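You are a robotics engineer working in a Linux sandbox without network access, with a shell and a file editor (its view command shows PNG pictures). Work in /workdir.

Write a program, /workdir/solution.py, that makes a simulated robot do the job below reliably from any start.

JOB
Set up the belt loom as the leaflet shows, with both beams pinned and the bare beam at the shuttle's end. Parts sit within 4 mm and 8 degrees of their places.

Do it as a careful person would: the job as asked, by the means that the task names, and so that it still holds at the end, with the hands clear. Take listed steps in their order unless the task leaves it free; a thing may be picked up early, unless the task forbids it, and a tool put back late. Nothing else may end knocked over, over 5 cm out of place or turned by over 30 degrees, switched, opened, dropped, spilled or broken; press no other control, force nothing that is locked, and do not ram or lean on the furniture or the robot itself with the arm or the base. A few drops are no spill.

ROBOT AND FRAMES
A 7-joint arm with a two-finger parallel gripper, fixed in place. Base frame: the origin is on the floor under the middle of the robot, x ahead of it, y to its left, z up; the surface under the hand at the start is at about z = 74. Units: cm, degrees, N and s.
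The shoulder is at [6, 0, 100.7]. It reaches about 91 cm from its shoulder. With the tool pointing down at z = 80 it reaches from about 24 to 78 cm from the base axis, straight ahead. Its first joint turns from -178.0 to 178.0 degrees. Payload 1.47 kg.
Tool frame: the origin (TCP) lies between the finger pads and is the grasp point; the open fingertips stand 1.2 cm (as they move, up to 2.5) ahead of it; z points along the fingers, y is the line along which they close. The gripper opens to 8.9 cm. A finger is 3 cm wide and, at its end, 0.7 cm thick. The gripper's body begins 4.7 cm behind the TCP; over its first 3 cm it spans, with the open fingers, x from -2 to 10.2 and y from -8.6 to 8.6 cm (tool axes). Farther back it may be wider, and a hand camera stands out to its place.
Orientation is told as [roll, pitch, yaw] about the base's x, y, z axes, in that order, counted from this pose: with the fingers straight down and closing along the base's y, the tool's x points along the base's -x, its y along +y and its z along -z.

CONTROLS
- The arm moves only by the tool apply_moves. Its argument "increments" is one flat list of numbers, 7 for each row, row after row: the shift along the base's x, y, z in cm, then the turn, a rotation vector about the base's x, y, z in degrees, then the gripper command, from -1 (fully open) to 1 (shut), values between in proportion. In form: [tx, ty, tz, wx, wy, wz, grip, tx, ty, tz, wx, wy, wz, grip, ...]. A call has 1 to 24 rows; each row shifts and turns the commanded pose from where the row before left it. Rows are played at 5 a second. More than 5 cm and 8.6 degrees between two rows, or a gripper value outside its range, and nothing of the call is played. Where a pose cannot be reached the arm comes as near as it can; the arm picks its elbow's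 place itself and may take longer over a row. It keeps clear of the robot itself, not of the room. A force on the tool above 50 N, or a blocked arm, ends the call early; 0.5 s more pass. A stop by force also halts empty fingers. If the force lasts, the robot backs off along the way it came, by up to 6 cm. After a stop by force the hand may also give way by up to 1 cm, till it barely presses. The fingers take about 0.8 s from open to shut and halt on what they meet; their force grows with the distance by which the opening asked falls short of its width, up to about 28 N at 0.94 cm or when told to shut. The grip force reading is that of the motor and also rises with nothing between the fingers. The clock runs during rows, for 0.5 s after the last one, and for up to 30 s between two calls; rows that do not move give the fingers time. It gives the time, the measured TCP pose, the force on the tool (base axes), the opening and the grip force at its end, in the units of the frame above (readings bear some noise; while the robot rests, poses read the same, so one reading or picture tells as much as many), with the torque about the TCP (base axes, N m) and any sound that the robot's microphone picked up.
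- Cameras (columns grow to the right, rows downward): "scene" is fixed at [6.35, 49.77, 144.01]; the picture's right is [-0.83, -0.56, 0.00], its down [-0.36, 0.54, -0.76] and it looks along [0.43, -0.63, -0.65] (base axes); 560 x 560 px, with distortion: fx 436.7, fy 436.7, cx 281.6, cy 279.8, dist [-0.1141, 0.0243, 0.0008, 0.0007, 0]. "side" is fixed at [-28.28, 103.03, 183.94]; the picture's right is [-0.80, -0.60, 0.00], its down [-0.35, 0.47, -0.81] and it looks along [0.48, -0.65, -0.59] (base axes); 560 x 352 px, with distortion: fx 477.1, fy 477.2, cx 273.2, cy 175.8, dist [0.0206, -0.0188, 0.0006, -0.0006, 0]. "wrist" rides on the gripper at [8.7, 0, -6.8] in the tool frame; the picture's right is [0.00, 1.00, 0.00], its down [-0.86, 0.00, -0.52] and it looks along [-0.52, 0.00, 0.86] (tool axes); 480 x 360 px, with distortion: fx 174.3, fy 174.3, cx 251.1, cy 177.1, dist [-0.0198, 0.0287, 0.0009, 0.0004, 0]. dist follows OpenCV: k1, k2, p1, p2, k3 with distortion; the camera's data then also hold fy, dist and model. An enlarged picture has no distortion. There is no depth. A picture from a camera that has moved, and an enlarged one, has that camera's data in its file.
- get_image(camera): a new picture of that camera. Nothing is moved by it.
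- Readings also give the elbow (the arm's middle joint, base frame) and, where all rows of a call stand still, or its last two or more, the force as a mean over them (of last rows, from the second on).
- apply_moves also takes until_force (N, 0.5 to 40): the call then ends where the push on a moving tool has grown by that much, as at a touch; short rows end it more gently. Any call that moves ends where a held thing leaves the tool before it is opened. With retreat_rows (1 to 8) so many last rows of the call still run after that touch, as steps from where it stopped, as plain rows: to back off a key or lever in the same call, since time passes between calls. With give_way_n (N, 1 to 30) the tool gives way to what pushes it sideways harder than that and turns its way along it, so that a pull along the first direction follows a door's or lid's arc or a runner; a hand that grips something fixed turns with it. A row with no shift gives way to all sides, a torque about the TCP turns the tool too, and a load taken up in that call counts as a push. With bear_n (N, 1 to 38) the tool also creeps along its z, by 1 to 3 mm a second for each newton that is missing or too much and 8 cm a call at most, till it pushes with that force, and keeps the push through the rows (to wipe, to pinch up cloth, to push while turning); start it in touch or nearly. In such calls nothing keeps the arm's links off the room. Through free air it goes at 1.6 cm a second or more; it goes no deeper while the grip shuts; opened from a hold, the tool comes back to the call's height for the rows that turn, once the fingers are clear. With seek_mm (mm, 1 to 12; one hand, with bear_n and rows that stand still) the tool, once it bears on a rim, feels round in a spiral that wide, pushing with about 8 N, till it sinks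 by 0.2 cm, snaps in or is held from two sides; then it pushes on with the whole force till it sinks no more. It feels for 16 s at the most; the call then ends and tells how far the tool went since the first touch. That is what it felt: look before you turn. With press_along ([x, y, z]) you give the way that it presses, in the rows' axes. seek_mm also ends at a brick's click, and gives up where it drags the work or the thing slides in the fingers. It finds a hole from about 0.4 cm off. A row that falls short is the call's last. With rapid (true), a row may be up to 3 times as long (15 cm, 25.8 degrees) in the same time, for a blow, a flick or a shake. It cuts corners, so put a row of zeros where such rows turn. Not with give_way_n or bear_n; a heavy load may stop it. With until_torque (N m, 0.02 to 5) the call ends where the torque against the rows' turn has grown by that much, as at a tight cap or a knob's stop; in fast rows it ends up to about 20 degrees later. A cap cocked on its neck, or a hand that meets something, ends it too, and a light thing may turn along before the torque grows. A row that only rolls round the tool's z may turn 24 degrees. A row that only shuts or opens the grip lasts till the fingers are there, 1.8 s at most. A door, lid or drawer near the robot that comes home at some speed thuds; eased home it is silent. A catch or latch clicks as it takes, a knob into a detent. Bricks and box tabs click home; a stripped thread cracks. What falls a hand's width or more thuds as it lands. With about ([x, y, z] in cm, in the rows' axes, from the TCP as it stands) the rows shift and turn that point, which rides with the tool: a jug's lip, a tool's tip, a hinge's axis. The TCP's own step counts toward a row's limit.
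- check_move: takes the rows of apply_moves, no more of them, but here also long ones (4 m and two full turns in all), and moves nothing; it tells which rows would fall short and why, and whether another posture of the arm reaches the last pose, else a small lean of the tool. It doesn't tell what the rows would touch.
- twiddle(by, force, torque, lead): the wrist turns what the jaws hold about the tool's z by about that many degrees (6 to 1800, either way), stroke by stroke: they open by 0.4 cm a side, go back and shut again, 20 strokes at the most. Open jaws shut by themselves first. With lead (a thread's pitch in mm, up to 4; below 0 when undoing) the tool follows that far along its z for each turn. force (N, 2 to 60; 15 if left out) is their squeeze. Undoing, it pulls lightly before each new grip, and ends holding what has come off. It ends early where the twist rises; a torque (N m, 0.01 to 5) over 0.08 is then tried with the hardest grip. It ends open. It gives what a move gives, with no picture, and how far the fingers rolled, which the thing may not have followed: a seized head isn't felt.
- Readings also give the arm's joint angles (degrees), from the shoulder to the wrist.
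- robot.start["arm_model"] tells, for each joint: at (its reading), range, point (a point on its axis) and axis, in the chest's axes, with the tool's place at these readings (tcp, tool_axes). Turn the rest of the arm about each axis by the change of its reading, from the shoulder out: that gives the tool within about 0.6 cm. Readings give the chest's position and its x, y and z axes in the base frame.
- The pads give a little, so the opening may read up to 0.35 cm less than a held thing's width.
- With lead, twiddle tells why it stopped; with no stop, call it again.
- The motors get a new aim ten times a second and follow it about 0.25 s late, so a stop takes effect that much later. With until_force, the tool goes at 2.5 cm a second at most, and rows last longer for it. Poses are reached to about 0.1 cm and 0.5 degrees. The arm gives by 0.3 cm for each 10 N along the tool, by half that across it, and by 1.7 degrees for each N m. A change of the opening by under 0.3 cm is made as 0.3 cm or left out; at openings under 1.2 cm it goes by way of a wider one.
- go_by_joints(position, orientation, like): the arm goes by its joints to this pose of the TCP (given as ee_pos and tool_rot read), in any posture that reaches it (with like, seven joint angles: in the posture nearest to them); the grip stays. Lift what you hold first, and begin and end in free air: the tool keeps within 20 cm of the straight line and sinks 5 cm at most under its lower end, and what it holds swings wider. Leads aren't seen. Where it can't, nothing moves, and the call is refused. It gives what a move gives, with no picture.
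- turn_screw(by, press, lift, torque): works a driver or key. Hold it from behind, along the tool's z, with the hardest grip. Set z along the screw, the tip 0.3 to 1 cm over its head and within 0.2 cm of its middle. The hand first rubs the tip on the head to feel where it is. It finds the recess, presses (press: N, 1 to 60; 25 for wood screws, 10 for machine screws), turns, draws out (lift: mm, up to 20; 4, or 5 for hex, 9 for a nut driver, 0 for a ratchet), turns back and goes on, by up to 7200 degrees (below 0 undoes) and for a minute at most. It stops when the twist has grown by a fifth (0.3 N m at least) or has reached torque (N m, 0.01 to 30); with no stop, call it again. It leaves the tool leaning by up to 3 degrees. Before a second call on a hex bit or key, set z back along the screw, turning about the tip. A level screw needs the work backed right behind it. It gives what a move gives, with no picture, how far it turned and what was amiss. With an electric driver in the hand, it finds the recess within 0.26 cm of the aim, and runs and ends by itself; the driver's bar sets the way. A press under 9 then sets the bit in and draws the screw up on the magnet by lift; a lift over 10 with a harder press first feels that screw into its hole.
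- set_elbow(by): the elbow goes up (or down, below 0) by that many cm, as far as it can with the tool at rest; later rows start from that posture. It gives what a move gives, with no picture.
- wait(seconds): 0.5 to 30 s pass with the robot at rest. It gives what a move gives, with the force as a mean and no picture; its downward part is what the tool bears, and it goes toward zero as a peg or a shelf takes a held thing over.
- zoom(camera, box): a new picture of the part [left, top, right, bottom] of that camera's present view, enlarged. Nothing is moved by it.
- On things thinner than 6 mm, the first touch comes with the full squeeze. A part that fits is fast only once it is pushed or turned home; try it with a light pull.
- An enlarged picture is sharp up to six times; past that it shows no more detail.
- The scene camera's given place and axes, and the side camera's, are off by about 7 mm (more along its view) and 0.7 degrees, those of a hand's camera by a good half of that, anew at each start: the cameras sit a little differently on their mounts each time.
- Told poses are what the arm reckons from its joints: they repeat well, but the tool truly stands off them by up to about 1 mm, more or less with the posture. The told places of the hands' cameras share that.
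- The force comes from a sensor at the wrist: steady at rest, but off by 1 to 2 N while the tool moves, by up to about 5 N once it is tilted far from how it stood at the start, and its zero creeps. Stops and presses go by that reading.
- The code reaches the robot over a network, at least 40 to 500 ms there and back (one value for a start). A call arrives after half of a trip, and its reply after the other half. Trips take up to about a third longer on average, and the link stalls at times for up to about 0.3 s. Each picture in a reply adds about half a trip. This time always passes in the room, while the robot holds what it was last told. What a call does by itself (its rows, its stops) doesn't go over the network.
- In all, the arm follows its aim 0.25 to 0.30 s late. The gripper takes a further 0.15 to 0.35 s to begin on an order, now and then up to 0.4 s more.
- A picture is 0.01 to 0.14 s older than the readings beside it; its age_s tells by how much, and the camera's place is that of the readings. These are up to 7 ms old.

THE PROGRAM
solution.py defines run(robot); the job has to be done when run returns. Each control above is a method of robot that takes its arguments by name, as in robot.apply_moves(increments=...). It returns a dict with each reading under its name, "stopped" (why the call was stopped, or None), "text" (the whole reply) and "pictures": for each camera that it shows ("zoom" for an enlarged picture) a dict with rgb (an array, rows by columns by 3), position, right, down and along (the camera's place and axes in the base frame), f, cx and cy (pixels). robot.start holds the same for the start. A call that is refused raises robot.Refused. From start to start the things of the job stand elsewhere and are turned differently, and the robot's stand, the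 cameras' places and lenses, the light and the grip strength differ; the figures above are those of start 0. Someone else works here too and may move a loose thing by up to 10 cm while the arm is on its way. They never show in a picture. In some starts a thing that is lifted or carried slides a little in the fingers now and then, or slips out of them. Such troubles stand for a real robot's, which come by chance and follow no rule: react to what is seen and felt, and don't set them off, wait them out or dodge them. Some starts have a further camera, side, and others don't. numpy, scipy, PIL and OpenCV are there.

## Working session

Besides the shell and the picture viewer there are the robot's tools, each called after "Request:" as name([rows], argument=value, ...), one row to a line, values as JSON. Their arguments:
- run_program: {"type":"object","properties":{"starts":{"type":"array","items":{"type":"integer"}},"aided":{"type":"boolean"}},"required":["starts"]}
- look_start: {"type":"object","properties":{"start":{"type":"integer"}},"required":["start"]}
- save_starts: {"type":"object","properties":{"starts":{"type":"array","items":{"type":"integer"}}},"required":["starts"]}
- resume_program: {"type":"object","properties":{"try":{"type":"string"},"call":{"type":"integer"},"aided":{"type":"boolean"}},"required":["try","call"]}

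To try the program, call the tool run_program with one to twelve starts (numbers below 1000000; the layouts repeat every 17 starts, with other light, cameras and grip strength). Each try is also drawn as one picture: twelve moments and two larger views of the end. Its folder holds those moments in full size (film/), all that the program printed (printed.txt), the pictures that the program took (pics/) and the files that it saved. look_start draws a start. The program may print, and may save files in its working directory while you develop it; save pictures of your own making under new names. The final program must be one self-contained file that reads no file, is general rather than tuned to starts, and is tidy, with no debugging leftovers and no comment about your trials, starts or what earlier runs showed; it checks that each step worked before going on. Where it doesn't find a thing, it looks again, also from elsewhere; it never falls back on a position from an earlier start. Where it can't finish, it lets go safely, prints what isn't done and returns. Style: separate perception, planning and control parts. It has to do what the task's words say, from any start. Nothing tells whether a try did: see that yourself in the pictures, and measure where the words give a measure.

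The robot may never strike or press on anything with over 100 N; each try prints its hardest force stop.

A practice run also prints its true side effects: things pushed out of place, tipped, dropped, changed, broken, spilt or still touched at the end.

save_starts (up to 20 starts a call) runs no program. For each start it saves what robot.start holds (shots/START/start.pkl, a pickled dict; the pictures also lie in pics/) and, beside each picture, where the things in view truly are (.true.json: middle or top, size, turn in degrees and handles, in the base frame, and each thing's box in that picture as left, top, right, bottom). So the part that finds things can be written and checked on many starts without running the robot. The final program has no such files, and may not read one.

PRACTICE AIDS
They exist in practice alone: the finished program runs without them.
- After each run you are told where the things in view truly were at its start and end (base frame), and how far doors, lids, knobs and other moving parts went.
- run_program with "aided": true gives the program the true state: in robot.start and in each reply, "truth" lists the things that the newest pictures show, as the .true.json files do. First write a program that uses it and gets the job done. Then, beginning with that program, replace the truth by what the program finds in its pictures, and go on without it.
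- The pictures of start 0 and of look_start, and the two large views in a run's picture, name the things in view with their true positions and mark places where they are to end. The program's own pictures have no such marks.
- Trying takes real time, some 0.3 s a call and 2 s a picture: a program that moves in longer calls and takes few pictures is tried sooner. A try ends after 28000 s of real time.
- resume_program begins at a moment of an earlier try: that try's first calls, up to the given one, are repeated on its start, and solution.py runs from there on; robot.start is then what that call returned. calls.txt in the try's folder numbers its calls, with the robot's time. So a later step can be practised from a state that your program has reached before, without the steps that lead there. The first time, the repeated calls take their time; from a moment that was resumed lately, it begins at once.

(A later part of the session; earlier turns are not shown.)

```bash
cd /workdir && wc -l src/* && cat src/00_head.py src/10_kit.py
```

```text
  230 src/00_head.py
  221 src/10_kit.py
  789 src/20_perception.py
  389 src/30_planning.py
  434 src/40_control.py
 2063 total
"""Sets up the belt loom in the leaflet's order.

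Units are centimetres, degrees and newtons; a pose is a 4 x 4 matrix. The file has five parts:
geometry, the kit (shapes and places), perception, planning and control.
"""
import contextlib
import itertools
from collections import Counter, namedtuple
from functools import cached_property, lru_cache

import cv2
import numpy as np
from scipy import ndimage
from scipy.linalg import block_diag
from scipy.spatial.transform import Rotation


# ======================================================================================
# Geometry
# ======================================================================================

UP = np.array([0.0, 0.0, 1.0])


def frame(at=(0, 0, 0), turn=(0, 0, 0)):
    """The pose at a point, turned by a rotation vector."""
    pose = np.eye(4)
    pose[:3, :3] = cv2.Rodrigues(np.radians(np.array(turn, float)))[0]
    pose[:3, 3] = at
    return pose


def yawed(angle):
    return frame(turn=(0, 0, angle))


def raised(pose, height):
    return frame((0, 0, height)) @ pose


def nudged(pose, step):
    """The pose shifted by step[:3] and turned about its own origin by step[3:]."""
    moved = frame(turn=step[3:]) @ pose
    moved[:3, 3] = pose[:3, 3] + step[:3]
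    return moved


def difference(pose, other):
    """The step that nudges other onto pose."""
    turn = Rotation.from_matrix(pose[:3, :3] @ other[:3, :3].T).as_rotvec(degrees=True)
    return np.r_[pose[:3, 3] - other[:3, 3], turn]


def apart(pose, other):
    """How far apart two poses are, with ten degrees counted as one centimetre."""
    return length(difference(pose, other) * (1, 1, 1, 0.1, 0.1, 0.1))


def inverse(pose):
    back = np.eye(4)
    back[:3, :3] = pose[:3, :3].T
    back[:3, 3] = -pose[:3, 3] @ pose[:3, :3]
    return back


def carry(pose, points):
    return points @ pose[:3, :3].T + pose[:3, 3]


def length(vectors):
    return np.sqrt(np.einsum('...i,...i', vectors, vectors))


def unit(vectors):
    return vectors / np.maximum(length(vectors), 1e-12)[..., None]


def angle_between(a, b):
    return np.degrees(np.arccos(np.clip(unit(a) @ unit(b), -1, 1)))


def rectangle(half_x, half_y, cut=0.0):
    if cut:
        half = [[half_x - cut, -half_y], [half_x, cut - half_y],
                [half_x, half_y - cut], [half_x - cut, half_y]]
    else:
        half = [[half_x, -half_y], [half_x, half_y]]
    return np.vstack([half, np.negative(half)]).astype(float)


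def circle(radius):
    angles = np.linspace(0, 2 * np.pi, 24, endpoint=False)
    return 1.003 * radius * np.c_[np.cos(angles), np.sin(angles)]


class Solid:
    """A convex solid lofted through outlines, given as (height, outline) from bottom to top.

    Without a material it stands for the chamfered mouth of a hole, which only shows its rims.
    """

    def __init__(self, material, outlines, pose=np.eye(4)):
        self.material = material
        rings = np.array([carry(pose, np.c_[ring, np.full(len(ring), z)]) for z, ring in outlines])
        self.rings = rings
        self.corners = rings.reshape(-1, 3)
        following = np.roll(rings, -1, axis=1)
        sides = unit(np.cross(following[:-1] - rings[:-1], rings[1:] - rings[:-1]))
        cap = np.broadcast_to(pose[:3, 2], (1,) + rings.shape[1:])
        if material is None:
            faces = np.concatenate([-sides, cap])
            edges = [[rings], [following], [faces], [faces]]
        else:
            faces = np.concatenate([-cap, sides, cap])
            edges = [[rings, rings[:-1]], [following, rings[1:]],
                     [faces[:-1], sides], [faces[1:], np.roll(sides, 1, axis=1)]]
        self.edges = [np.concatenate(column).reshape(-1, 3) for column in edges]
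        self.normals = np.vstack([sides.reshape(-1, 3), -pose[:3, 2], pose[:3, 2]])
        anchors = np.vstack([rings[:-1].reshape(-1, 3), rings[0, 0], rings[-1, 0]])
        self.offsets = np.sum(self.normals * anchors, axis=1)
        self.centre = self.corners.mean(axis=0)
        self.radius = length(self.corners - self.centre).max()

    def hides(self, points, eye, skin=0.03):
        """Which of the points lie in the solid or behind it, as seen from the eye."""
        hidden = length(np.cross(unit(points - eye), self.centre - eye)) < self.radius
        if hidden.any():
            start = points[hidden] @ self.normals.T - self.offsets + skin
            end = self.normals @ eye - self.offsets + skin
            with np.errstate(all='ignore'):
                crossing = start / (start - end)
            enters = np.where(start > 0, np.where(end > 0, 2, crossing), 0).max(axis=1)
            leaves = np.where((start <= 0) & (end > 0), crossing, 1).min(axis=1)
            hidden[hidden] = enters < leaves
        return hidden

    def gap(self, points):
        """How far outside the solid each point lies at the least."""
        return (points @ self.normals.T - self.offsets).max(axis=1)

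    def skin(self, spacing):
        """Points spread over the surface."""
        def divided(start, end):
            count = int(np.ceil(length(end - start).max() / spacing))
            return np.linspace(start, end, count + 1)

        ends = [np.broadcast_to(ring.mean(axis=0), ring.shape) for ring in self.rings[[0, -1]]]
        rings = [ends[0], *self.rings, ends[1]]
        points = np.vstack([divided(ring, np.roll(ring, -1, axis=0)).reshape(-1, 3)
                            for lower, upper in zip(rings, rings[1:])
                            for ring in divided(lower, upper)])
        points = np.vstack([self.corners, points])
        cells = np.round(points / spacing).astype(int)
        return points[np.unique(cells, axis=0, return_index=True)[1]]


def box(material, x, y, z, pose=np.eye(4)):
    """A box between the given limits."""
    outline = rectangle(abs(x[1] - x[0]) / 2, abs(y[1] - y[0]) / 2) + [np.mean(x), np.mean(y)]
    return Solid(material, [(min(z), outline), (max(z), outline)], pose)


def slab(material, half_x, half_y, half_z, cut=0.0, chamfer=0.1, at=(0, 0, 0)):
    """A block with a chamfered top and, if wanted, cut corners."""
    full = rectangle(half_x, half_y, cut)
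    top = rectangle(half_x - chamfer, half_y - chamfer, cut and cut - 0.586 * chamfer)
    return Solid(material, [(-half_z, full), (half_z - chamfer, full), (half_z, top)], frame(at))


def roller(material, radius, start, end, chamfer=0.0, height=0.0):
    """A cylinder along y."""
    start, end = sorted((start, end))
    rings = [(start + chamfer, circle(radius)), (end - chamfer, circle(radius))]
    if chamfer:
        rings = [(start, circle(radius - chamfer)), *rings, (end, circle(radius - chamfer))]
    return Solid(material, rings, frame((0, 0, height), (-90, 0, 0)))


def mouth(throat, rim, at, depth=0.12):
    return Solid(None, [(-depth, throat), (0, rim)], frame(at))


class Shape:
    """A union of convex solids, with points sampled along their edges."""

    def __init__(self, solids, spacing=0.15):
        self.solids = [solid for solid in solids if solid.material is not None]
        self.corners = np.vstack([solid.corners for solid in self.solids])
        self.radius = length(self.corners).max()
        self.materials = {solid.material for solid in self.solids}
        start, end, left, right = map(np.vstack, zip(*(solid.edges for solid in solids)))
        counts = np.maximum(1, np.round(length(end - start) / spacing).astype(int))
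        edge = np.repeat(np.arange(len(start)), counts)
        share = np.concatenate([(np.arange(count) + 0.5) / count for count in counts])
        self.points = start[edge] + share[:, None] * (end - start)[edge]
        self.spans = ((end - start) / counts[:, None])[edge]
        self.faces = left[edge], right[edge]
        self.on_rim = np.all(left == right, axis=1)[edge]
        self.crease = np.sqrt(np.clip(1 - np.sum(left * right, axis=1), 0, 1))[edge]
        self.crease[self.on_rim] = 1
        self.made_of = np.repeat([solid.material or 0 for solid in solids],
                                 [len(solid.edges[0]) for solid in solids])[edge]

    @cached_property
    def skin(self):
        """Points spread over the surface, and the material at each."""
        skins = [solid.skin(0.4) for solid in self.solids]
        materials = [solid.material for solid in self.solids]
        return np.vstack(skins), np.repeat(materials, [len(skin) for skin in skins])

    def hides(self, points, eye):
        hidden = np.zeros(len(points), bool)
        for solid in self.solids:
            hidden[~hidden] = solid.hides(points[~hidden], eye)
        return hidden

    def gap(self, points):
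        return np.min([solid.gap(points) for solid in self.solids], axis=0)

    def edges_seen_from(self, eye):
        """The edge points that show from the eye, and how plainly each should show (0 to 1)."""
        towards = unit(eye - self.points)
        left, right = (np.sum(towards * normals, axis=1) > 0 for normals in self.faces)
        plainness = np.where(left != right, 1.0, left * self.crease * (self.crease > 0.25))
        seen = np.flatnonzero(plainness)
        lifted = self.points[seen] + 0.6 * self.on_rim[seen, None] * towards[seen]
        seen = seen[~self.hides(lifted, eye)]
        return seen, plainness[seen]



# ======================================================================================
# The kit: what the things look like, how they rest, how they are held and where they go
# ======================================================================================

TABLE_TOP = 74.0
FINGERTIP = 2.5
UPRIGHT = (0, 0, 0)
PAINT, OAK, WALNUT, GREY, WHITE, RED, GREEN, BRASS, ANY = (1 << bit for bit in range(9))


def post_shape(height, slot):
    def section(inner, outer):
        return rectangle((outer - inner) / 2, 1.1) + [(inner + outer) / 2, 0]

    top, full = height / 2, section(slot / 2, 1.24)
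    prong = [(top - 2.2, full), (top - 0.3, full), (top, section(slot / 2 + 0.2, 1.16))]
    return Shape([box(OAK, (-1.24, 1.24), (-1.1, 1.1), (1.6 - top, top - 2.2)),
                  box(OAK, (-0.8, 0.8), (-0.8, 0.8), (-top, 1.6 - top)),
                  *(Solid(OAK, prong, yawed(side)) for side in (0, 180))])


def beam_shape(drum):
    solids = list(drum)
    for side in (-1, 1):
        solids += [roller(OAK, 0.6, side * 3.4, side * 6.2),
                   slab(OAK, 1.2, 1.4, 1.2, at=(0, side * 7.6, 0)),
                   mouth(circle(0.45), circle(0.6), (0, side * 7.8, 1.2), 0.15)]
    return Shape(solids)


def warp_drum():
    return [roller(RED, 1.12, -0.9, 0.9),
            *(roller(material, 1.12, side * start, side * end) for side in (-1, 1)
              for material, start, end in ((ANY, 0.9, 2.15), (RED, 2.15, 3.4)))]


def rod_shape():
    return Shape([*(roller(OAK, 0.72, side * 6.2, side * 7.3, 0.15) for side in (-1, 1)),
                  *(roller(OAK, 0.4, side * 3.2, side * 6.2) for side in (-1, 1)),
                  roller(ANY, 0.72, -3.2, 3.2)])


def pin_shape():
    shaft = [(-4.3, circle(0.2)), (-3.9, circle(0.4)), (2.5, circle(0.4))]
    head = [(2.5, circle(0.8)), (3.9, circle(0.8)), (4.3, circle(0.6))]
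    return Shape([Solid(BRASS, head), Solid(BRASS, shaft)])


def shuttle_shape():
    return Shape([roller(GREEN, 0.8, -2.8, 2.8, height=0.37),
                  slab(OAK, 1.4, 5.0, 0.9, 0.6, 0.2, (0, 0, -0.26))])


def sockets(xs, ys):
    return [mouth(rectangle(0.835, 0.835), rectangle(0.952, 0.952), (x, y, 1.3))
            for x in xs for y in ys]


def base_shape():
    return Shape([slab(WALNUT, 16.5, 9.5, 1.3, 0.5),
                  *sockets((-13.5, -2.5, 13.5), (-4.8, 4.8)),
                  *(mouth(circle(0.49), circle(0.612), (x, -7.8, 1.3)) for x in (-13.5, 13.5)),
                  mouth(rectangle(1.49, 5.09, 0.65), rectangle(1.615, 5.22, 0.73), (5.5, 0, 1.3))])


def leaflet_shape():
    return Shape([box(WHITE, (-21, 21), (-14.85, 14.85), (-0.03, 0.03), frame(turn=(60, 0, 0)))], 0.5)


class Kind:
    """A sort of thing.

    rests: the turns by which it may lie on a flat top, the handiest first.
    lookalikes: the turns of its own after which it looks nearly the same.
    symmetry: the smallest turns about its own y and z after which it looks just the same.
    """

    def __init__(self, name, shape, count=1, rests=(UPRIGHT,), lookalikes=(), symmetry=(360, 180)):
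        self.name, self.shape, self.count = name, shape, count
        self.palette = sum(shape.materials - {ANY})
        self.rests = [frame(turn=turn) for turn in rests]
        self.lookalikes = np.array([frame(turn=turn) for turn in (UPRIGHT, *lookalikes)])
        self.twins = np.array([yawed(yaw) @ frame(turn=(0, roll, 0))
                               for yaw in range(0, 360, symmetry[1]) for roll in range(0, 360, symmetry[0])])

    def resting(self, turn, surface=TABLE_TOP):
        """The height of its middle where it lies on a surface, turned like that."""
        return surface - (self.shape.corners @ turn[2, :3]).min()

    def twin_nearest(self, pose, other):
        """Of the poses that look like this one, the one that is turned most like the other."""
        twins = pose @ self.twins
        return twins[np.argmax(np.sum(twins[:, :3, :3] * other[:3, :3], axis=(1, 2)))]

    def mismatch(self, pose, other):
        """The distance and the angle between two poses of it."""
        step = difference(self.twin_nearest(pose, other), other)
        return length(step[:3]), length(step[3:])


def post_kind(name, height, slot, count):
    return Kind(name, post_shape(height, slot), count, [UPRIGHT, (90, 0, 0), (0, 90, 0)],
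                [(0, 0, 90), (180, 0, 0), 180 * unit(np.array([1, 1, 0]))])


def beam_kind(name, drum):
    return Kind(name, beam_shape(drum), 1, [UPRIGHT, (0, 90, 0), (90, 0, 0)],
                [(0, roll, 0) for roll in (90, 180, 270)])


BASE = Kind('loom base', base_shape(), lookalikes=[(0, 0, 180)], symmetry=(360, 360))
LEAFLET = Kind('leaflet', leaflet_shape(), symmetry=(360, 360))
POST_RACK = Kind('post rack', Shape([slab(GREY, 8.5, 5.5, 1.3, 0.2), *sockets((-6, 0, 6), (-3, 3))]))
PIN_RACK = Kind('pin rack', Shape([slab(GREY, 4.25, 8.5, 1.8, 0.2)]))
RED_BEAM = beam_kind('red warp beam', warp_drum())
BARE_BEAM = beam_kind('bare beam', [roller(OAK, 1.04, -3.4, 3.4, 0.15)])
SHUTTLE = Kind('shuttle', shuttle_shape(), 1, [UPRIGHT, (90, 0, 0), (0, 90, 0), (0, 152, 0)])
ROD = Kind('heddle rod', rod_shape(), 1, [UPRIGHT, (90, 0, 0)], symmetry=(3, 180))
TALL_POST = post_kind('tall post', 11.6, 0.92, 2)
SHORT_POST = post_kind('short post', 7.6, 1.32, 4)
PIN = Kind('pin', pin_shape(), 2, [(86.5, 0, 0)], symmetry=(360, 3))
POSTS = (TALL_POST, SHORT_POST)
BEAMS = (RED_BEAM, BARE_BEAM)
STANDS = (BASE, POST_RACK, PIN_RACK)
PARTS = (*BEAMS, SHUTTLE, ROD, *POSTS, PIN)
KINDS = (BASE, LEAFLET, POST_RACK, PIN_RACK, *PARTS)

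# A place that a stand has for a part, in the stand's frame.
Berth = namedtuple('Berth', 'stand kind pose')
LOOM = [Berth(BASE, SHUTTLE, frame((5.5, 0, 1.86))),
        *(Berth(BASE, SHORT_POST, frame((x, y, 3.5))) for x in (-13.5, 13.5) for y in (-4.8, 4.8)),
        *(Berth(BASE, TALL_POST, frame((-2.5, y, 5.5))) for y in (-4.8, 4.8)),
        Berth(BASE, RED_BEAM, frame((-13.5, 0, 5.7))),
        Berth(BASE, BARE_BEAM, frame((13.5, 0, 5.7))),
        *(Berth(BASE, PIN, frame((x, -7.8, 4.4))) for x in (-13.5, 13.5)),
        Berth(BASE, ROD, frame((-2.5, 0, 9.5)))]
RACKED = [*(Berth(POST_RACK, kind, frame((x, y, z), (0, 0, yaw)))
            for kind, z in ((SHORT_POST, 3.5), (TALL_POST, 5.5))
            for x in (-6, 0, 6) for y in (-3, 3) for yaw in (0, 90)),
          *(Berth(PIN_RACK, PIN, frame((x, y, 3.1))) for x in (-2.5, 2.5) for y in (-3, 3)),
          *(Berth(PIN_RACK, ROD, frame((x, 0, 2.15))) for x in (-1.5, 1.5))]

# How far off its seat a part that is home may be seen: along and about the seat's axes.
# A beam may be rolled, as its pin rights it.
PLAY = {SHUTTLE: (0.25, 0.25, 0.22, 2.5, 5, 3),
        **dict.fromkeys(POSTS, (0.3, 0.3, 0.35, 4, 4, 6)),
        **dict.fromkeys(BEAMS, (0.3, 0.5, 0.25, 2.5, 24, 2)),
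        PIN: (0.45, 0.45, 0.3, 5, 5, 5),
        ROD: (0.3, 0.5, 0.25, 3, 5, 3)}

# How a part is held and put in, with the best choices first.
#   holds: its widths, each with a cost, the places where the pads may meet it (y and z in its
#       own frame) and the turns of the hand that span it (about z, then about y).
#   depths: how far the fingertips may reach past that place.
#   tilts: how the hand may lean about the closing line.
#   entry: how far above its seat it first meets the loom.
#   skews: turns of its own by which the closing fingers may square it up, if nothing else will do.
#   nips: further depths, each with how far off the pads' middle that place then lies.
Handling = namedtuple('Handling', 'holds depths tilts entry skews nips', defaults=[(), ()])
Hold = namedtuple('Hold', 'width cost places turns')
LAST_RESORT = 40
SLIGHT_TILTS = (0, 8, 16, 24, 32, 45, 58)
ALL_TILTS = (0, 10, 20, 30, 45, 60, 75, 90, 105, 120, 135)


def along(*places):
    return [(y, 0) for y in places]


def spanning(spins=(90, 270), rolls=(0,)):
    return list(itertools.product(spins, rolls))


def post_handling(heights, *other_holds):
    places = [(0, z) for z in heights]
    return Handling([Hold(2.48, 0, places, spanning()), Hold(2.2, 4, places, spanning((0, 180))), *other_holds],
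                    (1.3, 0.6, -0.2), ALL_TILTS, 1.5, [(0, 0, -20), (0, 0, 20)])


def beam_handling(width):
    return Handling([Hold(width, 0, along(0, 1.8, -1.8), spanning(rolls=range(-135, 136, 15))),
                     Hold(2.4, LAST_RESORT, along(7.6, -7.6), spanning(rolls=(-90, 0, 90)))],
                    (0.85, 0.4, 0.15), SLIGHT_TILTS, 2.8)


HANDLING = {
    SHUTTLE: Handling([Hold(2.8, 0, along(0, 1.5, -1.5, 3, -3), spanning(rolls=(0, 180))),
                       Hold(2.3, 4, along(0, 1.5, -1.5, 3, -3), spanning(rolls=(-90, 90)))],
                      (0.45, 0.1, -0.3), ALL_TILTS, 0.6, [(0, -20, 0), (0, 20, 0)]),
    SHORT_POST: post_handling((1, 1.9, 2.7, 0, -1.4),
                              Hold(7.6, LAST_RESORT, along(0), spanning(range(0, 360, 90), (-90, 90)))),
    TALL_POST: post_handling((3, 3.9, 4.7, 1.5, -1, -3.4)),
    RED_BEAM: beam_handling(2.24),
    BARE_BEAM: beam_handling(2.08),
    PIN: Handling([Hold(1.6, 0, [(0, 3.2)], spanning(range(0, 360, 15))),
                   Hold(0.8, LAST_RESORT, [(0, 0), (0, -2.5)], spanning(range(0, 360, 15)))],
                  (0.2,), ALL_TILTS, 6.8, nips=[(0.45, -1.05), (0.45, 1.05)]),
    ROD: Handling([Hold(1.44, 0, along(0, 1.5, -1.5), spanning(rolls=range(-180, 180, 15))),
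                   Hold(1.44, LAST_RESORT, along(3, -3, 6.75, -6.75), spanning(rolls=range(-180, 180, 15)))],
                  (0.55, 0.3, 0.05), SLIGHT_TILTS, 2.5)}


@lru_cache(maxsize=None)
def fingers(opening):
    """The two fingers with their knuckles, in the tool's frame."""
    def section(side, thickness):
        return rectangle(1.55, thickness / 2) + [0, side * (opening + thickness) / 2]

    knuckle = 5.4 - 0.14 * opening
    pieces = ([(1.0, 0.7), (FINGERTIP, 0.7)], [(-1.5, 1.4), (1.0, 1.4)],
              [(-9.0, knuckle), (-3.8, knuckle), (-1.5, 1.4)])
    return Kind('fingers', Shape([Solid(ANY, [(z, section(side, thickness)) for z, thickness in piece])
                                  for side in (-1, 1) for piece in pieces], 5.0))


PALM = np.vstack([solid.skin(1.0) for solid in (
    Solid(ANY, [(-30, rectangle(4.5, 5.5, 2)), (-7.5, rectangle(4.5, 5.5, 2)), (-4.3, rectangle(2.5, 5.5, 1))]),
    box(ANY, (-6.3, -3.4), (-2.2, 2.2), (-13, -7.5)),
    box(ANY, (3, 11.5), (-2.6, 2.6), (-11, -4.3)))])
```

```bash
cd /workdir && sed -n 1,420p src/20_perception.py
```

```text
# ======================================================================================
# Perception
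# ======================================================================================

# Limits of warmth (red over blue), tint (magenta over green) and brightness, all as natural
# logarithms and counted from the table's paint as the same camera sees it.
COLOURS = {PAINT: ((-0.3, -0.2, -0.7), (0.3, 0.2, 0.5)),
           OAK: ((0.75, -0.05, -2.2), (1.7, 0.46, 1.0)),
           WALNUT: ((0.74, 0.47, -2.2), (1.4, 0.85, 0.5)),
           GREY: ((0.45, 0.33, -1.8), (0.76, 0.58, 0.25)),
           WHITE: ((0.3, 0.25, -0.4), (0.72, 0.55, 2.0)),
           RED: ((1.0, 1.05, -3.0), (3.0, 3.0, 0.5)),
           GREEN: ((-0.3, -1.3, -2.0), (0.72, -0.12, 0.3)),
           BRASS: ((0.8, -1.2, -1.8), (2.8, 0.2, 2.0))}


class Body:
    """A thing of a known kind at an estimated pose."""

    def __init__(self, kind, pose):
        self.kind, self.shape, self.pose = kind, kind.shape, pose
        self.support = 0.0

    @property
    def centre(self):
        return self.pose[:3, 3]

    @property
    def corners(self):
        return carry(self.pose, self.shape.corners)

    def hides(self, points, eye):
        hidden = length(np.cross(unit(points - eye), self.centre - eye)) < self.shape.radius
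        if hidden.any():
            back = inverse(self.pose)
            hidden[hidden] = self.shape.hides(carry(back, points[hidden]), carry(back, eye))
        return hidden

    def gap(self, points):
        return self.shape.gap(carry(inverse(self.pose), points))

    def underlies(self, points):
        return self.gap(points * (1 - UP) + self.centre * UP) < 0

    def near(self, other, margin=0.0):
        return length(self.centre - other.centre) < self.shape.radius + other.shape.radius + margin

    def clashes(self, others, share=0.1):
        """Whether more than a share of it would be inside another part. A pin may pass through a beam."""
        points = carry(self.pose, probes(self.shape)[0])
        solid = set(PARTS) - set(BEAMS if self.kind is PIN else ())
        return any(other.kind in solid and self.near(other) and np.mean(other.gap(points) < 0.1) > share
                   for other in others)


def shades(rgb):
    """Warmth, tint and brightness at each pixel."""
    red, green, blue = cv2.split(np.log(cv2.GaussianBlur(np.float32(rgb), (0, 0), 1) + 4))
    return np.dstack([red - blue, red + blue - 2 * green, green])


def told_pose(picture):
    pose = frame(picture['position'])
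    axes = np.column_stack([picture[name] for name in ('right', 'down', 'along')])
    pose[:3, :3] = Rotation.from_matrix(axes).as_matrix()
    return pose


class Camera:
    """The hand camera's lens, its colour cast, and (as pose) how it sits off its told place."""

    def __init__(self, picture, tool):
        self.mount = inverse(tool) @ told_pose(picture)
        self.size = np.array(picture['rgb'].shape[1::-1])
        self.lens = np.array([[picture['f'], 0, picture['cx']],
                              [0, picture.get('fy', picture['f']), picture['cy']], [0, 0, 1]])
        self.distortion = np.array(picture.get('dist', np.zeros(5)), float)
        self.pose = np.eye(4)
        self.paint = np.zeros(3)

    def box_round(self, points, tool):
        """The part of the picture that shows the points, with the tool at the given pose."""
        local = carry(inverse(tool @ self.mount @ self.pose), points)
        local[:, 2] = np.maximum(local[:, 2], 0.5 * length(local[:, :2]))
        pixels = cv2.projectPoints(local, np.zeros(3), np.zeros(3), self.lens, self.distortion)[0][:, 0]
        low, high = np.clip([pixels.min(axis=0), pixels.max(axis=0)], 0, self.size)
        half = self.size / 2 * np.clip(((high - low + 16) / self.size).max(), 1 / 5, 1)
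        middle = np.clip((low + high) / 2, half, self.size - half)
        return [round(value) for value in (*(middle - half), *(middle + half))]

    def balance(self, views):
        """Take the table's blue-green paint as the reference for all colours."""
        pixels = np.vstack([shades(view.rgb)[::4, ::4].reshape(-1, 3) for view in views])
        warmth, tint, brightness = pixels.T
        painted = (warmth + tint < -0.4) & (abs(warmth - tint) < 0.5) & (brightness > 3.6)
        if painted.any():
            self.paint = np.median(pixels[painted], axis=0)


class View:
    """A picture without distortion, with the told pose of its camera and what rode in front of it."""

    def __init__(self, camera, picture, screens=()):
        self.camera, self.rgb, self.screens = camera, picture['rgb'], list(screens)
        self.focal, self.middle = picture['f'], np.array([picture['cx'], picture['cy']])
        self.size = np.array(self.rgb.shape[1::-1])
        self.pose = told_pose(picture)
        self.blurs = {}

    @property
    def true_pose(self):
        return self.pose @ self.camera.pose

    @cached_property
    def materials(self):
        """At each pixel one bit for each material that it could show."""
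        relative = shades(self.rgb) - np.float32(self.camera.paint)
        bits = np.full(self.rgb.shape[:2], ANY, np.uint16)
        for material, limits in COLOURS.items():
            mask = cv2.inRange(relative, *limits)
            bits[(mask if material == PAINT else cv2.dilate(mask, None)) > 0] |= material
        return bits

    def materials_at(self, points):
        """The materials that show in line with each point; none where it is out of the picture."""
        return self.sample(self.materials, points)

    def sample(self, image, points):
        pixels = self.project(points)[0] + 0.5
        inside = np.all((pixels > 0) & (pixels < self.size), axis=1)
        columns, rows = pixels[inside].astype(int).T
        values = np.zeros((len(points), *image.shape[2:]), image.dtype)
        values[inside] = image[rows, columns]
        return values

    def silhouette(self, bodies):
        mask = np.zeros(self.rgb.shape[:2], np.uint8)
        for body in bodies:
            for solid in body.shape.solids:
                pixels = np.clip(self.project(carry(body.pose, solid.corners))[0], -3e4, 3e4)
                cv2.fillConvexPoly(mask, cv2.convexHull(np.int32(pixels)), 1)
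        return mask

    def ignore(self, body):
        """Leave out the part of the picture that shows a carried body."""
        self.screens.append(body)
        self.materials[cv2.dilate(self.silhouette([body]), np.ones((15, 15))) > 0] = 0

    def blurred(self, scale):
        """The picture smoothed, with its shadows brightened."""
        if scale not in self.blurs:
            self.blurs[scale] = cv2.GaussianBlur(22 * np.sqrt(np.float32(self.rgb) + 12), (0, 0), 0.7 * scale)
        return self.blurs[scale]

    def edge_maps(self, blur):
        """For each of eight directions across, how near each pixel is to an edge."""
        slopes = [cv2.Sobel(self.blurred(2), cv2.CV_32F, *order) / 4 for order in ((1, 0), (0, 1))]
        grid = np.float32(np.dstack(np.meshgrid(*map(np.arange, self.size))))
        whole = np.hypot(*map(length, slopes))
        maps = []
        for angle in np.arange(8) * np.pi / 8:
            across = np.float32([np.cos(angle), np.sin(angle)])
            contrast = length(across[0] * slopes[0] + across[1] * slopes[1])
            beside = np.maximum(*(cv2.remap(contrast, grid + step, None, cv2.INTER_LINEAR) for step in (across, -across)))
            ridges = (contrast > beside) * (contrast > 0.93 * whole) * np.clip((contrast - 1) / 6, 0, 1)
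            widened = cv2.dilate(np.float32(ridges), np.ones((2 * blur + 1,) * 2))
            maps.append(cv2.GaussianBlur(widened, (0, 0), blur))
        return np.array(maps)

    def project(self, points):
        """The pixels of the points, and their depths."""
        local = carry(inverse(self.true_pose), points)
        depths = np.maximum(local[:, 2], 1e-3)
        return self.focal * local[:, :2] / depths[:, None] + self.middle, depths

    def showing(self, points, screens, limit):
        """The indices of the points that are in the picture and behind none of the screens.

        They are thinned out to about the limit; the second result says by what factor.
        """
        pixels, _ = self.project(points)
        shown = np.flatnonzero(np.all((pixels > 3) & (pixels < self.size - 4), axis=1))
        stride = 1 + len(shown) // limit
        shown = shown[::stride]
        for screen in (*self.screens, *screens):
            shown = shown[~screen.hides(points[shown], self.true_pose[:3, 3])]
        return shown, stride


def leverage(pull, points, pivot):
    """How a small shift and turn about the pivot moves the points along the pulls."""
    return np.hstack([pull, np.radians(np.cross(points - pivot, pull))])


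class Trace:
    """A body's edges laid over a view, with the contrast found on a line across each."""

    STEPS = 20
    CLOSE = 22

    def __init__(self, body, view, screens, reach):
        self.view = view
        shape, camera = body.shape, view.true_pose
        seen, plainness = shape.edges_seen_from(carry(inverse(body.pose), camera[:3, 3]))
        points = carry(body.pose, shape.points[seen])
        shown, stride = view.showing(points, [other for other in screens if other is not body], 700)
        self.count = len(shown)
        if not self.count:
            return
        self.points = points = points[shown]
        self.pixels, depths = view.project(points)
        along = view.project(points + shape.spans[seen[shown]] @ body.pose[:3, :3].T)[0] - self.pixels
        self.weights = plainness[shown] * length(along) * stride * depths / np.median(depths)
        self.across = unit(along)[:, ::-1] * [1, -1]
        outward = np.sum(self.across * (self.pixels - view.middle), axis=1)
        self.pull = np.c_[view.focal * self.across, -outward] / depths[:, None] @ camera[:3, :3].T
        self.gain = view.focal / np.median(depths)
        self.reach = max(2.0, reach * self.gain)
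        self.scale = int(np.ceil(2 * self.reach / self.STEPS))
        breadth = np.clip(length(along), 3 * self.scale, 8 + 3 * self.scale)
        palette = ANY if self.gain > self.CLOSE and reach < 0.2 else body.kind.palette
        self.contrast = self.measure(unit(along) * breadth[:, None], shape.made_of[seen[shown]] | palette)

    def measure(self, breadth, palette):
        """The change of colour at each step across, where one of the palette's colours is near."""
        offsets = np.arange(-self.STEPS - 2, self.STEPS + 3) * self.scale / 2
        lines = self.pixels[:, None] + offsets[:, None] * self.across[:, None]
        colours = np.mean([cv2.remap(self.view.blurred(self.scale), np.float32(lines + share * breadth[:, None]),
                                     None, cv2.INTER_LINEAR, borderMode=cv2.BORDER_REPLICATE)
                           for share in np.linspace(-0.5, 0.5, 5 if self.gain > self.CLOSE else 3)], axis=0)
        own = cv2.remap(self.view.materials, np.float32(lines), None, cv2.INTER_NEAREST) & np.uint16(palette[:, None])
        near = cv2.dilate(own, np.ones((1, 17), np.uint8))[:, 2:-2] > 0
        return near * length(colours[:, 4:] - colours[:, :-4]) / 2

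    def precision(self):
        """The weight of each point in a fit: two centimetres of edge count as one measurement."""
        return self.weights / (2 * self.gain) / ((0.015 * self.gain) ** 2 + (self.reach / 6) ** 2)

    def merit(self, shifts):
        """How much edge lies under the points for each column of shifts (pixels)."""
        strength = np.pad(self.contrast / (self.contrast + 8), ((0, 0), (1, 1)))
        steps = np.clip(2 * shifts / self.scale + self.STEPS + 1.5, 0, 2 * self.STEPS + 2)
        return self.weights @ np.take_along_axis(strength, steps.astype(int), axis=1)

    def nearest_edges(self):
        """How far across from each point the likeliest edge lies (pixels), and how clear it is."""
        before, here, after = self.contrast[:, :-2], self.contrast[:, 1:-1], self.contrast[:, 2:]
        offsets = np.arange(1 - self.STEPS, self.STEPS) * self.scale / 2
        peaks = (here > before) & (here >= after) & (here > 2) & (abs(offsets) < 1.5 * self.reach)
        best = np.argmax(peaks * np.sqrt(here) * np.exp(-2 * (offsets / self.reach) ** 2), axis=1)
        found, before, here, after = (values[np.arange(self.count), best]
                                      for values in (peaks, before, here, after))
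        fraction = (before - after) / np.minimum(before - 2 * here + after, -1e-6) / 2
        return found * (offsets[best] + fraction * self.scale / 2), found * np.minimum(here / 8, 1)


class Fit:
    """Fits poses to the edges in some views.

    spreads tells, for a body and if wanted for the camera, how far off its pose may be:
    three shifts and three turns, or a matrix whose columns are the ways in which it may be off.
    screens are the bodies that may hide something. riders are bodies that go along with the body.
    """

    def __init__(self, views, spreads, screens=(), riders=()):
        self.views, self.screens, self.riders = views, screens, riders
        self.free = list(spreads)
        self.priors = [thing.pose for thing in self.free]
        self.spread = block_diag(*(np.diag(s) if np.ndim(s) == 1 else s for s in spreads.values()))
        self.stiffness = np.linalg.inv(self.spread @ self.spread.T)

    def traces(self, reach):
        traces = (Trace(body, view, self.screens, reach)
                  for view in self.views for body in (self.free[0], *self.riders))
        return [trace for trace in traces if trace.count]

    def slopes(self, trace):
        """How a nudge of each pose moves the trace's points across their edges (pixels)."""
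        on_body = leverage(trace.pull, trace.points, self.free[0].centre)
        on_view = -leverage(trace.pull, trace.points, trace.view.true_pose[:3, 3])
        on_camera = on_view @ np.kron(np.eye(2), trace.view.pose[:3, :3])
        return np.hstack([on_body, on_camera][:len(self.free)])

    def move(self, step):
        back = inverse(self.free[0].pose)
        for thing, part in zip(self.free, step.reshape(-1, 6)):
            thing.pose = nudged(thing.pose, part)
        for rider in self.riders:
            rider.pose = self.free[0].pose @ back @ rider.pose

    def search(self, reach):
        """Try many poses within the spreads and move to the one that lies on the most edge."""
        traces = [(trace, np.float32(self.slopes(trace) @ self.spread)) for trace in self.traces(reach)]
        random = np.random.default_rng(0)
        best = np.zeros((len(self.spread), 1))
        for width, count in ((1.0, 400), (0.3, 150)):
            tries = np.float32(np.hstack([best, best + width * random.normal(size=(len(best), count))]))
            merit = sum(trace.merit(slopes @ tries) for trace, slopes in traces)
            best = tries[:, [np.argmax(merit * np.exp(-0.01 * np.sum(tries ** 2, axis=0)))]]
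        self.move(self.spread @ best)
        return self

    def refine(self, *reaches):
        """Draw the outlines onto the nearest edges, looking as far as each reach (cm) in turn."""
        for reach in reaches:
            traces = self.traces(reach)
            if not traces:
                break
            slopes = np.vstack([self.slopes(trace) for trace in traces])
            offsets, clearness = np.hstack([trace.nearest_edges() for trace in traces])
            tolerance = np.concatenate([np.full(trace.count, trace.reach / 2) for trace in traces])
            weights = clearness * np.concatenate([trace.precision() for trace in traces])
            drift = np.concatenate([difference(thing.pose, prior)
                                    for thing, prior in zip(self.free, self.priors)])
            step = np.zeros(len(drift))
            for _ in range(5):
                trust = weights / (1 + ((slopes @ step - offsets) / tolerance) ** 2) ** 2
                step = np.linalg.solve(slopes.T @ (trust[:, None] * slopes) + self.stiffness,
                                       slopes.T @ (trust * offsets) - self.stiffness @ drift)
            self.move(step)
        return self


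def scan(shape, view, turns, shifts, count=6):
    """Of all the given poses under all the given shifts, the few that lie on the most edge."""
    maps, found = view.edge_maps(2), []
    for pose in turns:
        seen, plainness = shape.edges_seen_from(carry(inverse(pose), view.true_pose[:3, 3]))
        shown, _ = view.showing(carry(pose, shape.points[seen]), [], 150)
        if len(shown) < 10:
            continue
        points, spans = shape.points[seen[shown]], shape.spans[seen[shown]]
        pixels, depths = view.project(carry(pose, points))
        along = view.project(carry(pose, points + spans))[0] - pixels
        directions = np.round(np.arctan2(along[:, 0], -along[:, 1]) * 8 / np.pi).astype(int) % 8
        weights = plainness[shown] * length(along) * depths ** 2
        pixels = view.project((carry(pose, points) + shifts[:, None]).reshape(-1, 3))[0]
        columns, rows = np.clip(pixels + 0.5, 0, view.size - 1).astype(int).T.reshape(2, len(shifts), -1)
        scores = maps[directions, rows, columns] @ weights / weights.sum()
        for _ in range(2):
            found.append((scores.max(), frame(shifts[scores.argmax()]) @ pose))
            scores[length(shifts - shifts[scores.argmax()]) < 0.4] = 0
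    return [pose for _, pose in sorted(found, key=lambda entry: -entry[0])[:count]]


def edge_support(body, views, screens):
    """The share of the body's edges that the views show where they should be."""
    found, expected = 0.0, 20.0
    for view in views:
        trace = Trace(body, view, screens, 0.04)
        if trace.count:
            offsets, clearness = trace.nearest_edges()
            found += trace.weights @ (np.sqrt(clearness) * np.exp(-2 * (offsets / trace.reach) ** 2))
            expected += trace.weights.sum()
    return found / expected


def colour_support(body, views, screens):
    """The share of the body's surface that shows in the right colour, for its worst material."""
    points, materials = body.shape.skin
    points = carry(body.pose, points)
    found, expected = np.zeros((2, len(points)))
    for view in views:
        shown, _ = view.showing(points, {body, *screens}, 500)
        found[shown] += view.materials_at(points[shown]) & materials[shown] > 0
        expected[shown] += 1
    doubt = 1 + 0.02 * expected.sum()
    return min((found[materials == material].sum() + doubt) / (expected[materials == material].sum() + doubt)
               for material in body.shape.materials)


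def hole_support(beam, views, screens):
    """Whether the faces of a beam's ends that should show holes do, and the others not (-1 to 1)."""
    rings = np.c_[np.vstack([circle(0.25), circle(0.85)]), np.zeros(48)]
    found, expected = 0.0, 0.05
    for view, roll, y in itertools.product(views, range(0, 360, 90), (-7.8, 7.8)):
        face = beam.pose @ frame(turn=(0, roll, 0)) @ frame((0, y, 1.2))
        weight = face[:3, 2] @ unit(view.true_pose[:3, 3] - face[:3, 3]) - 0.5
        if weight > 0 and len(view.showing(carry(face, rings), screens, 100)[0]) == len(rings):
            middle, rim = np.log(view.sample(view.rgb, carry(face, rings)) + 4.0).reshape(2, -1).mean(axis=1)
            found += weight * np.clip(2 * (rim - middle) - 1, -1, 1) * (-1 if roll % 180 else 1)
            expected += weight
    return found / expected


def support(body, views, screens):
    return edge_support(body, views, screens) * np.sqrt(colour_support(body, views, screens))


@lru_cache(maxsize=None)
def probes(shape):
    """Points just inside and just outside of a shape's edges."""
    depth = 0.35 if shape.radius < 9.5 else 1.2
    chosen = np.random.default_rng(0).permutation(np.flatnonzero(~shape.on_rim))
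    points, outward = shape.points[chosen], unit(sum(shape.faces)[chosen])
    inner, outer = points - depth * outward, points + (depth + 0.6) * outward
    plain = [solid for solid in shape.solids if solid.material != ANY]
    usable = (shape.gap(outer) > 0.5) & (np.min([solid.gap(points) for solid in plain], axis=0) < 0.01)
    return inner[usable][:160], outer[usable][:160]


def berth_poses(kind, stands):
    """The poses of all places that the stands have for a kind, whichever way round they are."""
    return [stand.pose @ way @ berth.pose for stand in stands for way in stand.kind.lookalikes
            for berth in RACKED + LOOM if berth.stand is stand.kind and berth.kind is kind]


def table_top(views):
    """Points all over the table's top, and those of them at which its paint shows."""
    ground = Volume.CORNER + Volume.CELL * np.argwhere(np.ones((*Volume.CELLS[:2], 1))) + 0.25 * UP
    painted = (sum(view.materials_at(ground) & PAINT > 0 for view in views) >= 2).reshape(Volume.CELLS[:2])
    patches, _ = ndimage.label(ndimage.binary_opening(painted, iterations=2))
    top = np.uint8((patches > 0) & (np.bincount(patches.ravel())[patches] > 1000))
    if top.any():
        top = cv2.erode(cv2.fillConvexPoly(top, cv2.convexHull(cv2.findNonZero(top)), 1), None, iterations=2)
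    return ground[top.ravel() > 0], ground[cv2.erode(painted & top, None).ravel() > 0]


class Volume:
```

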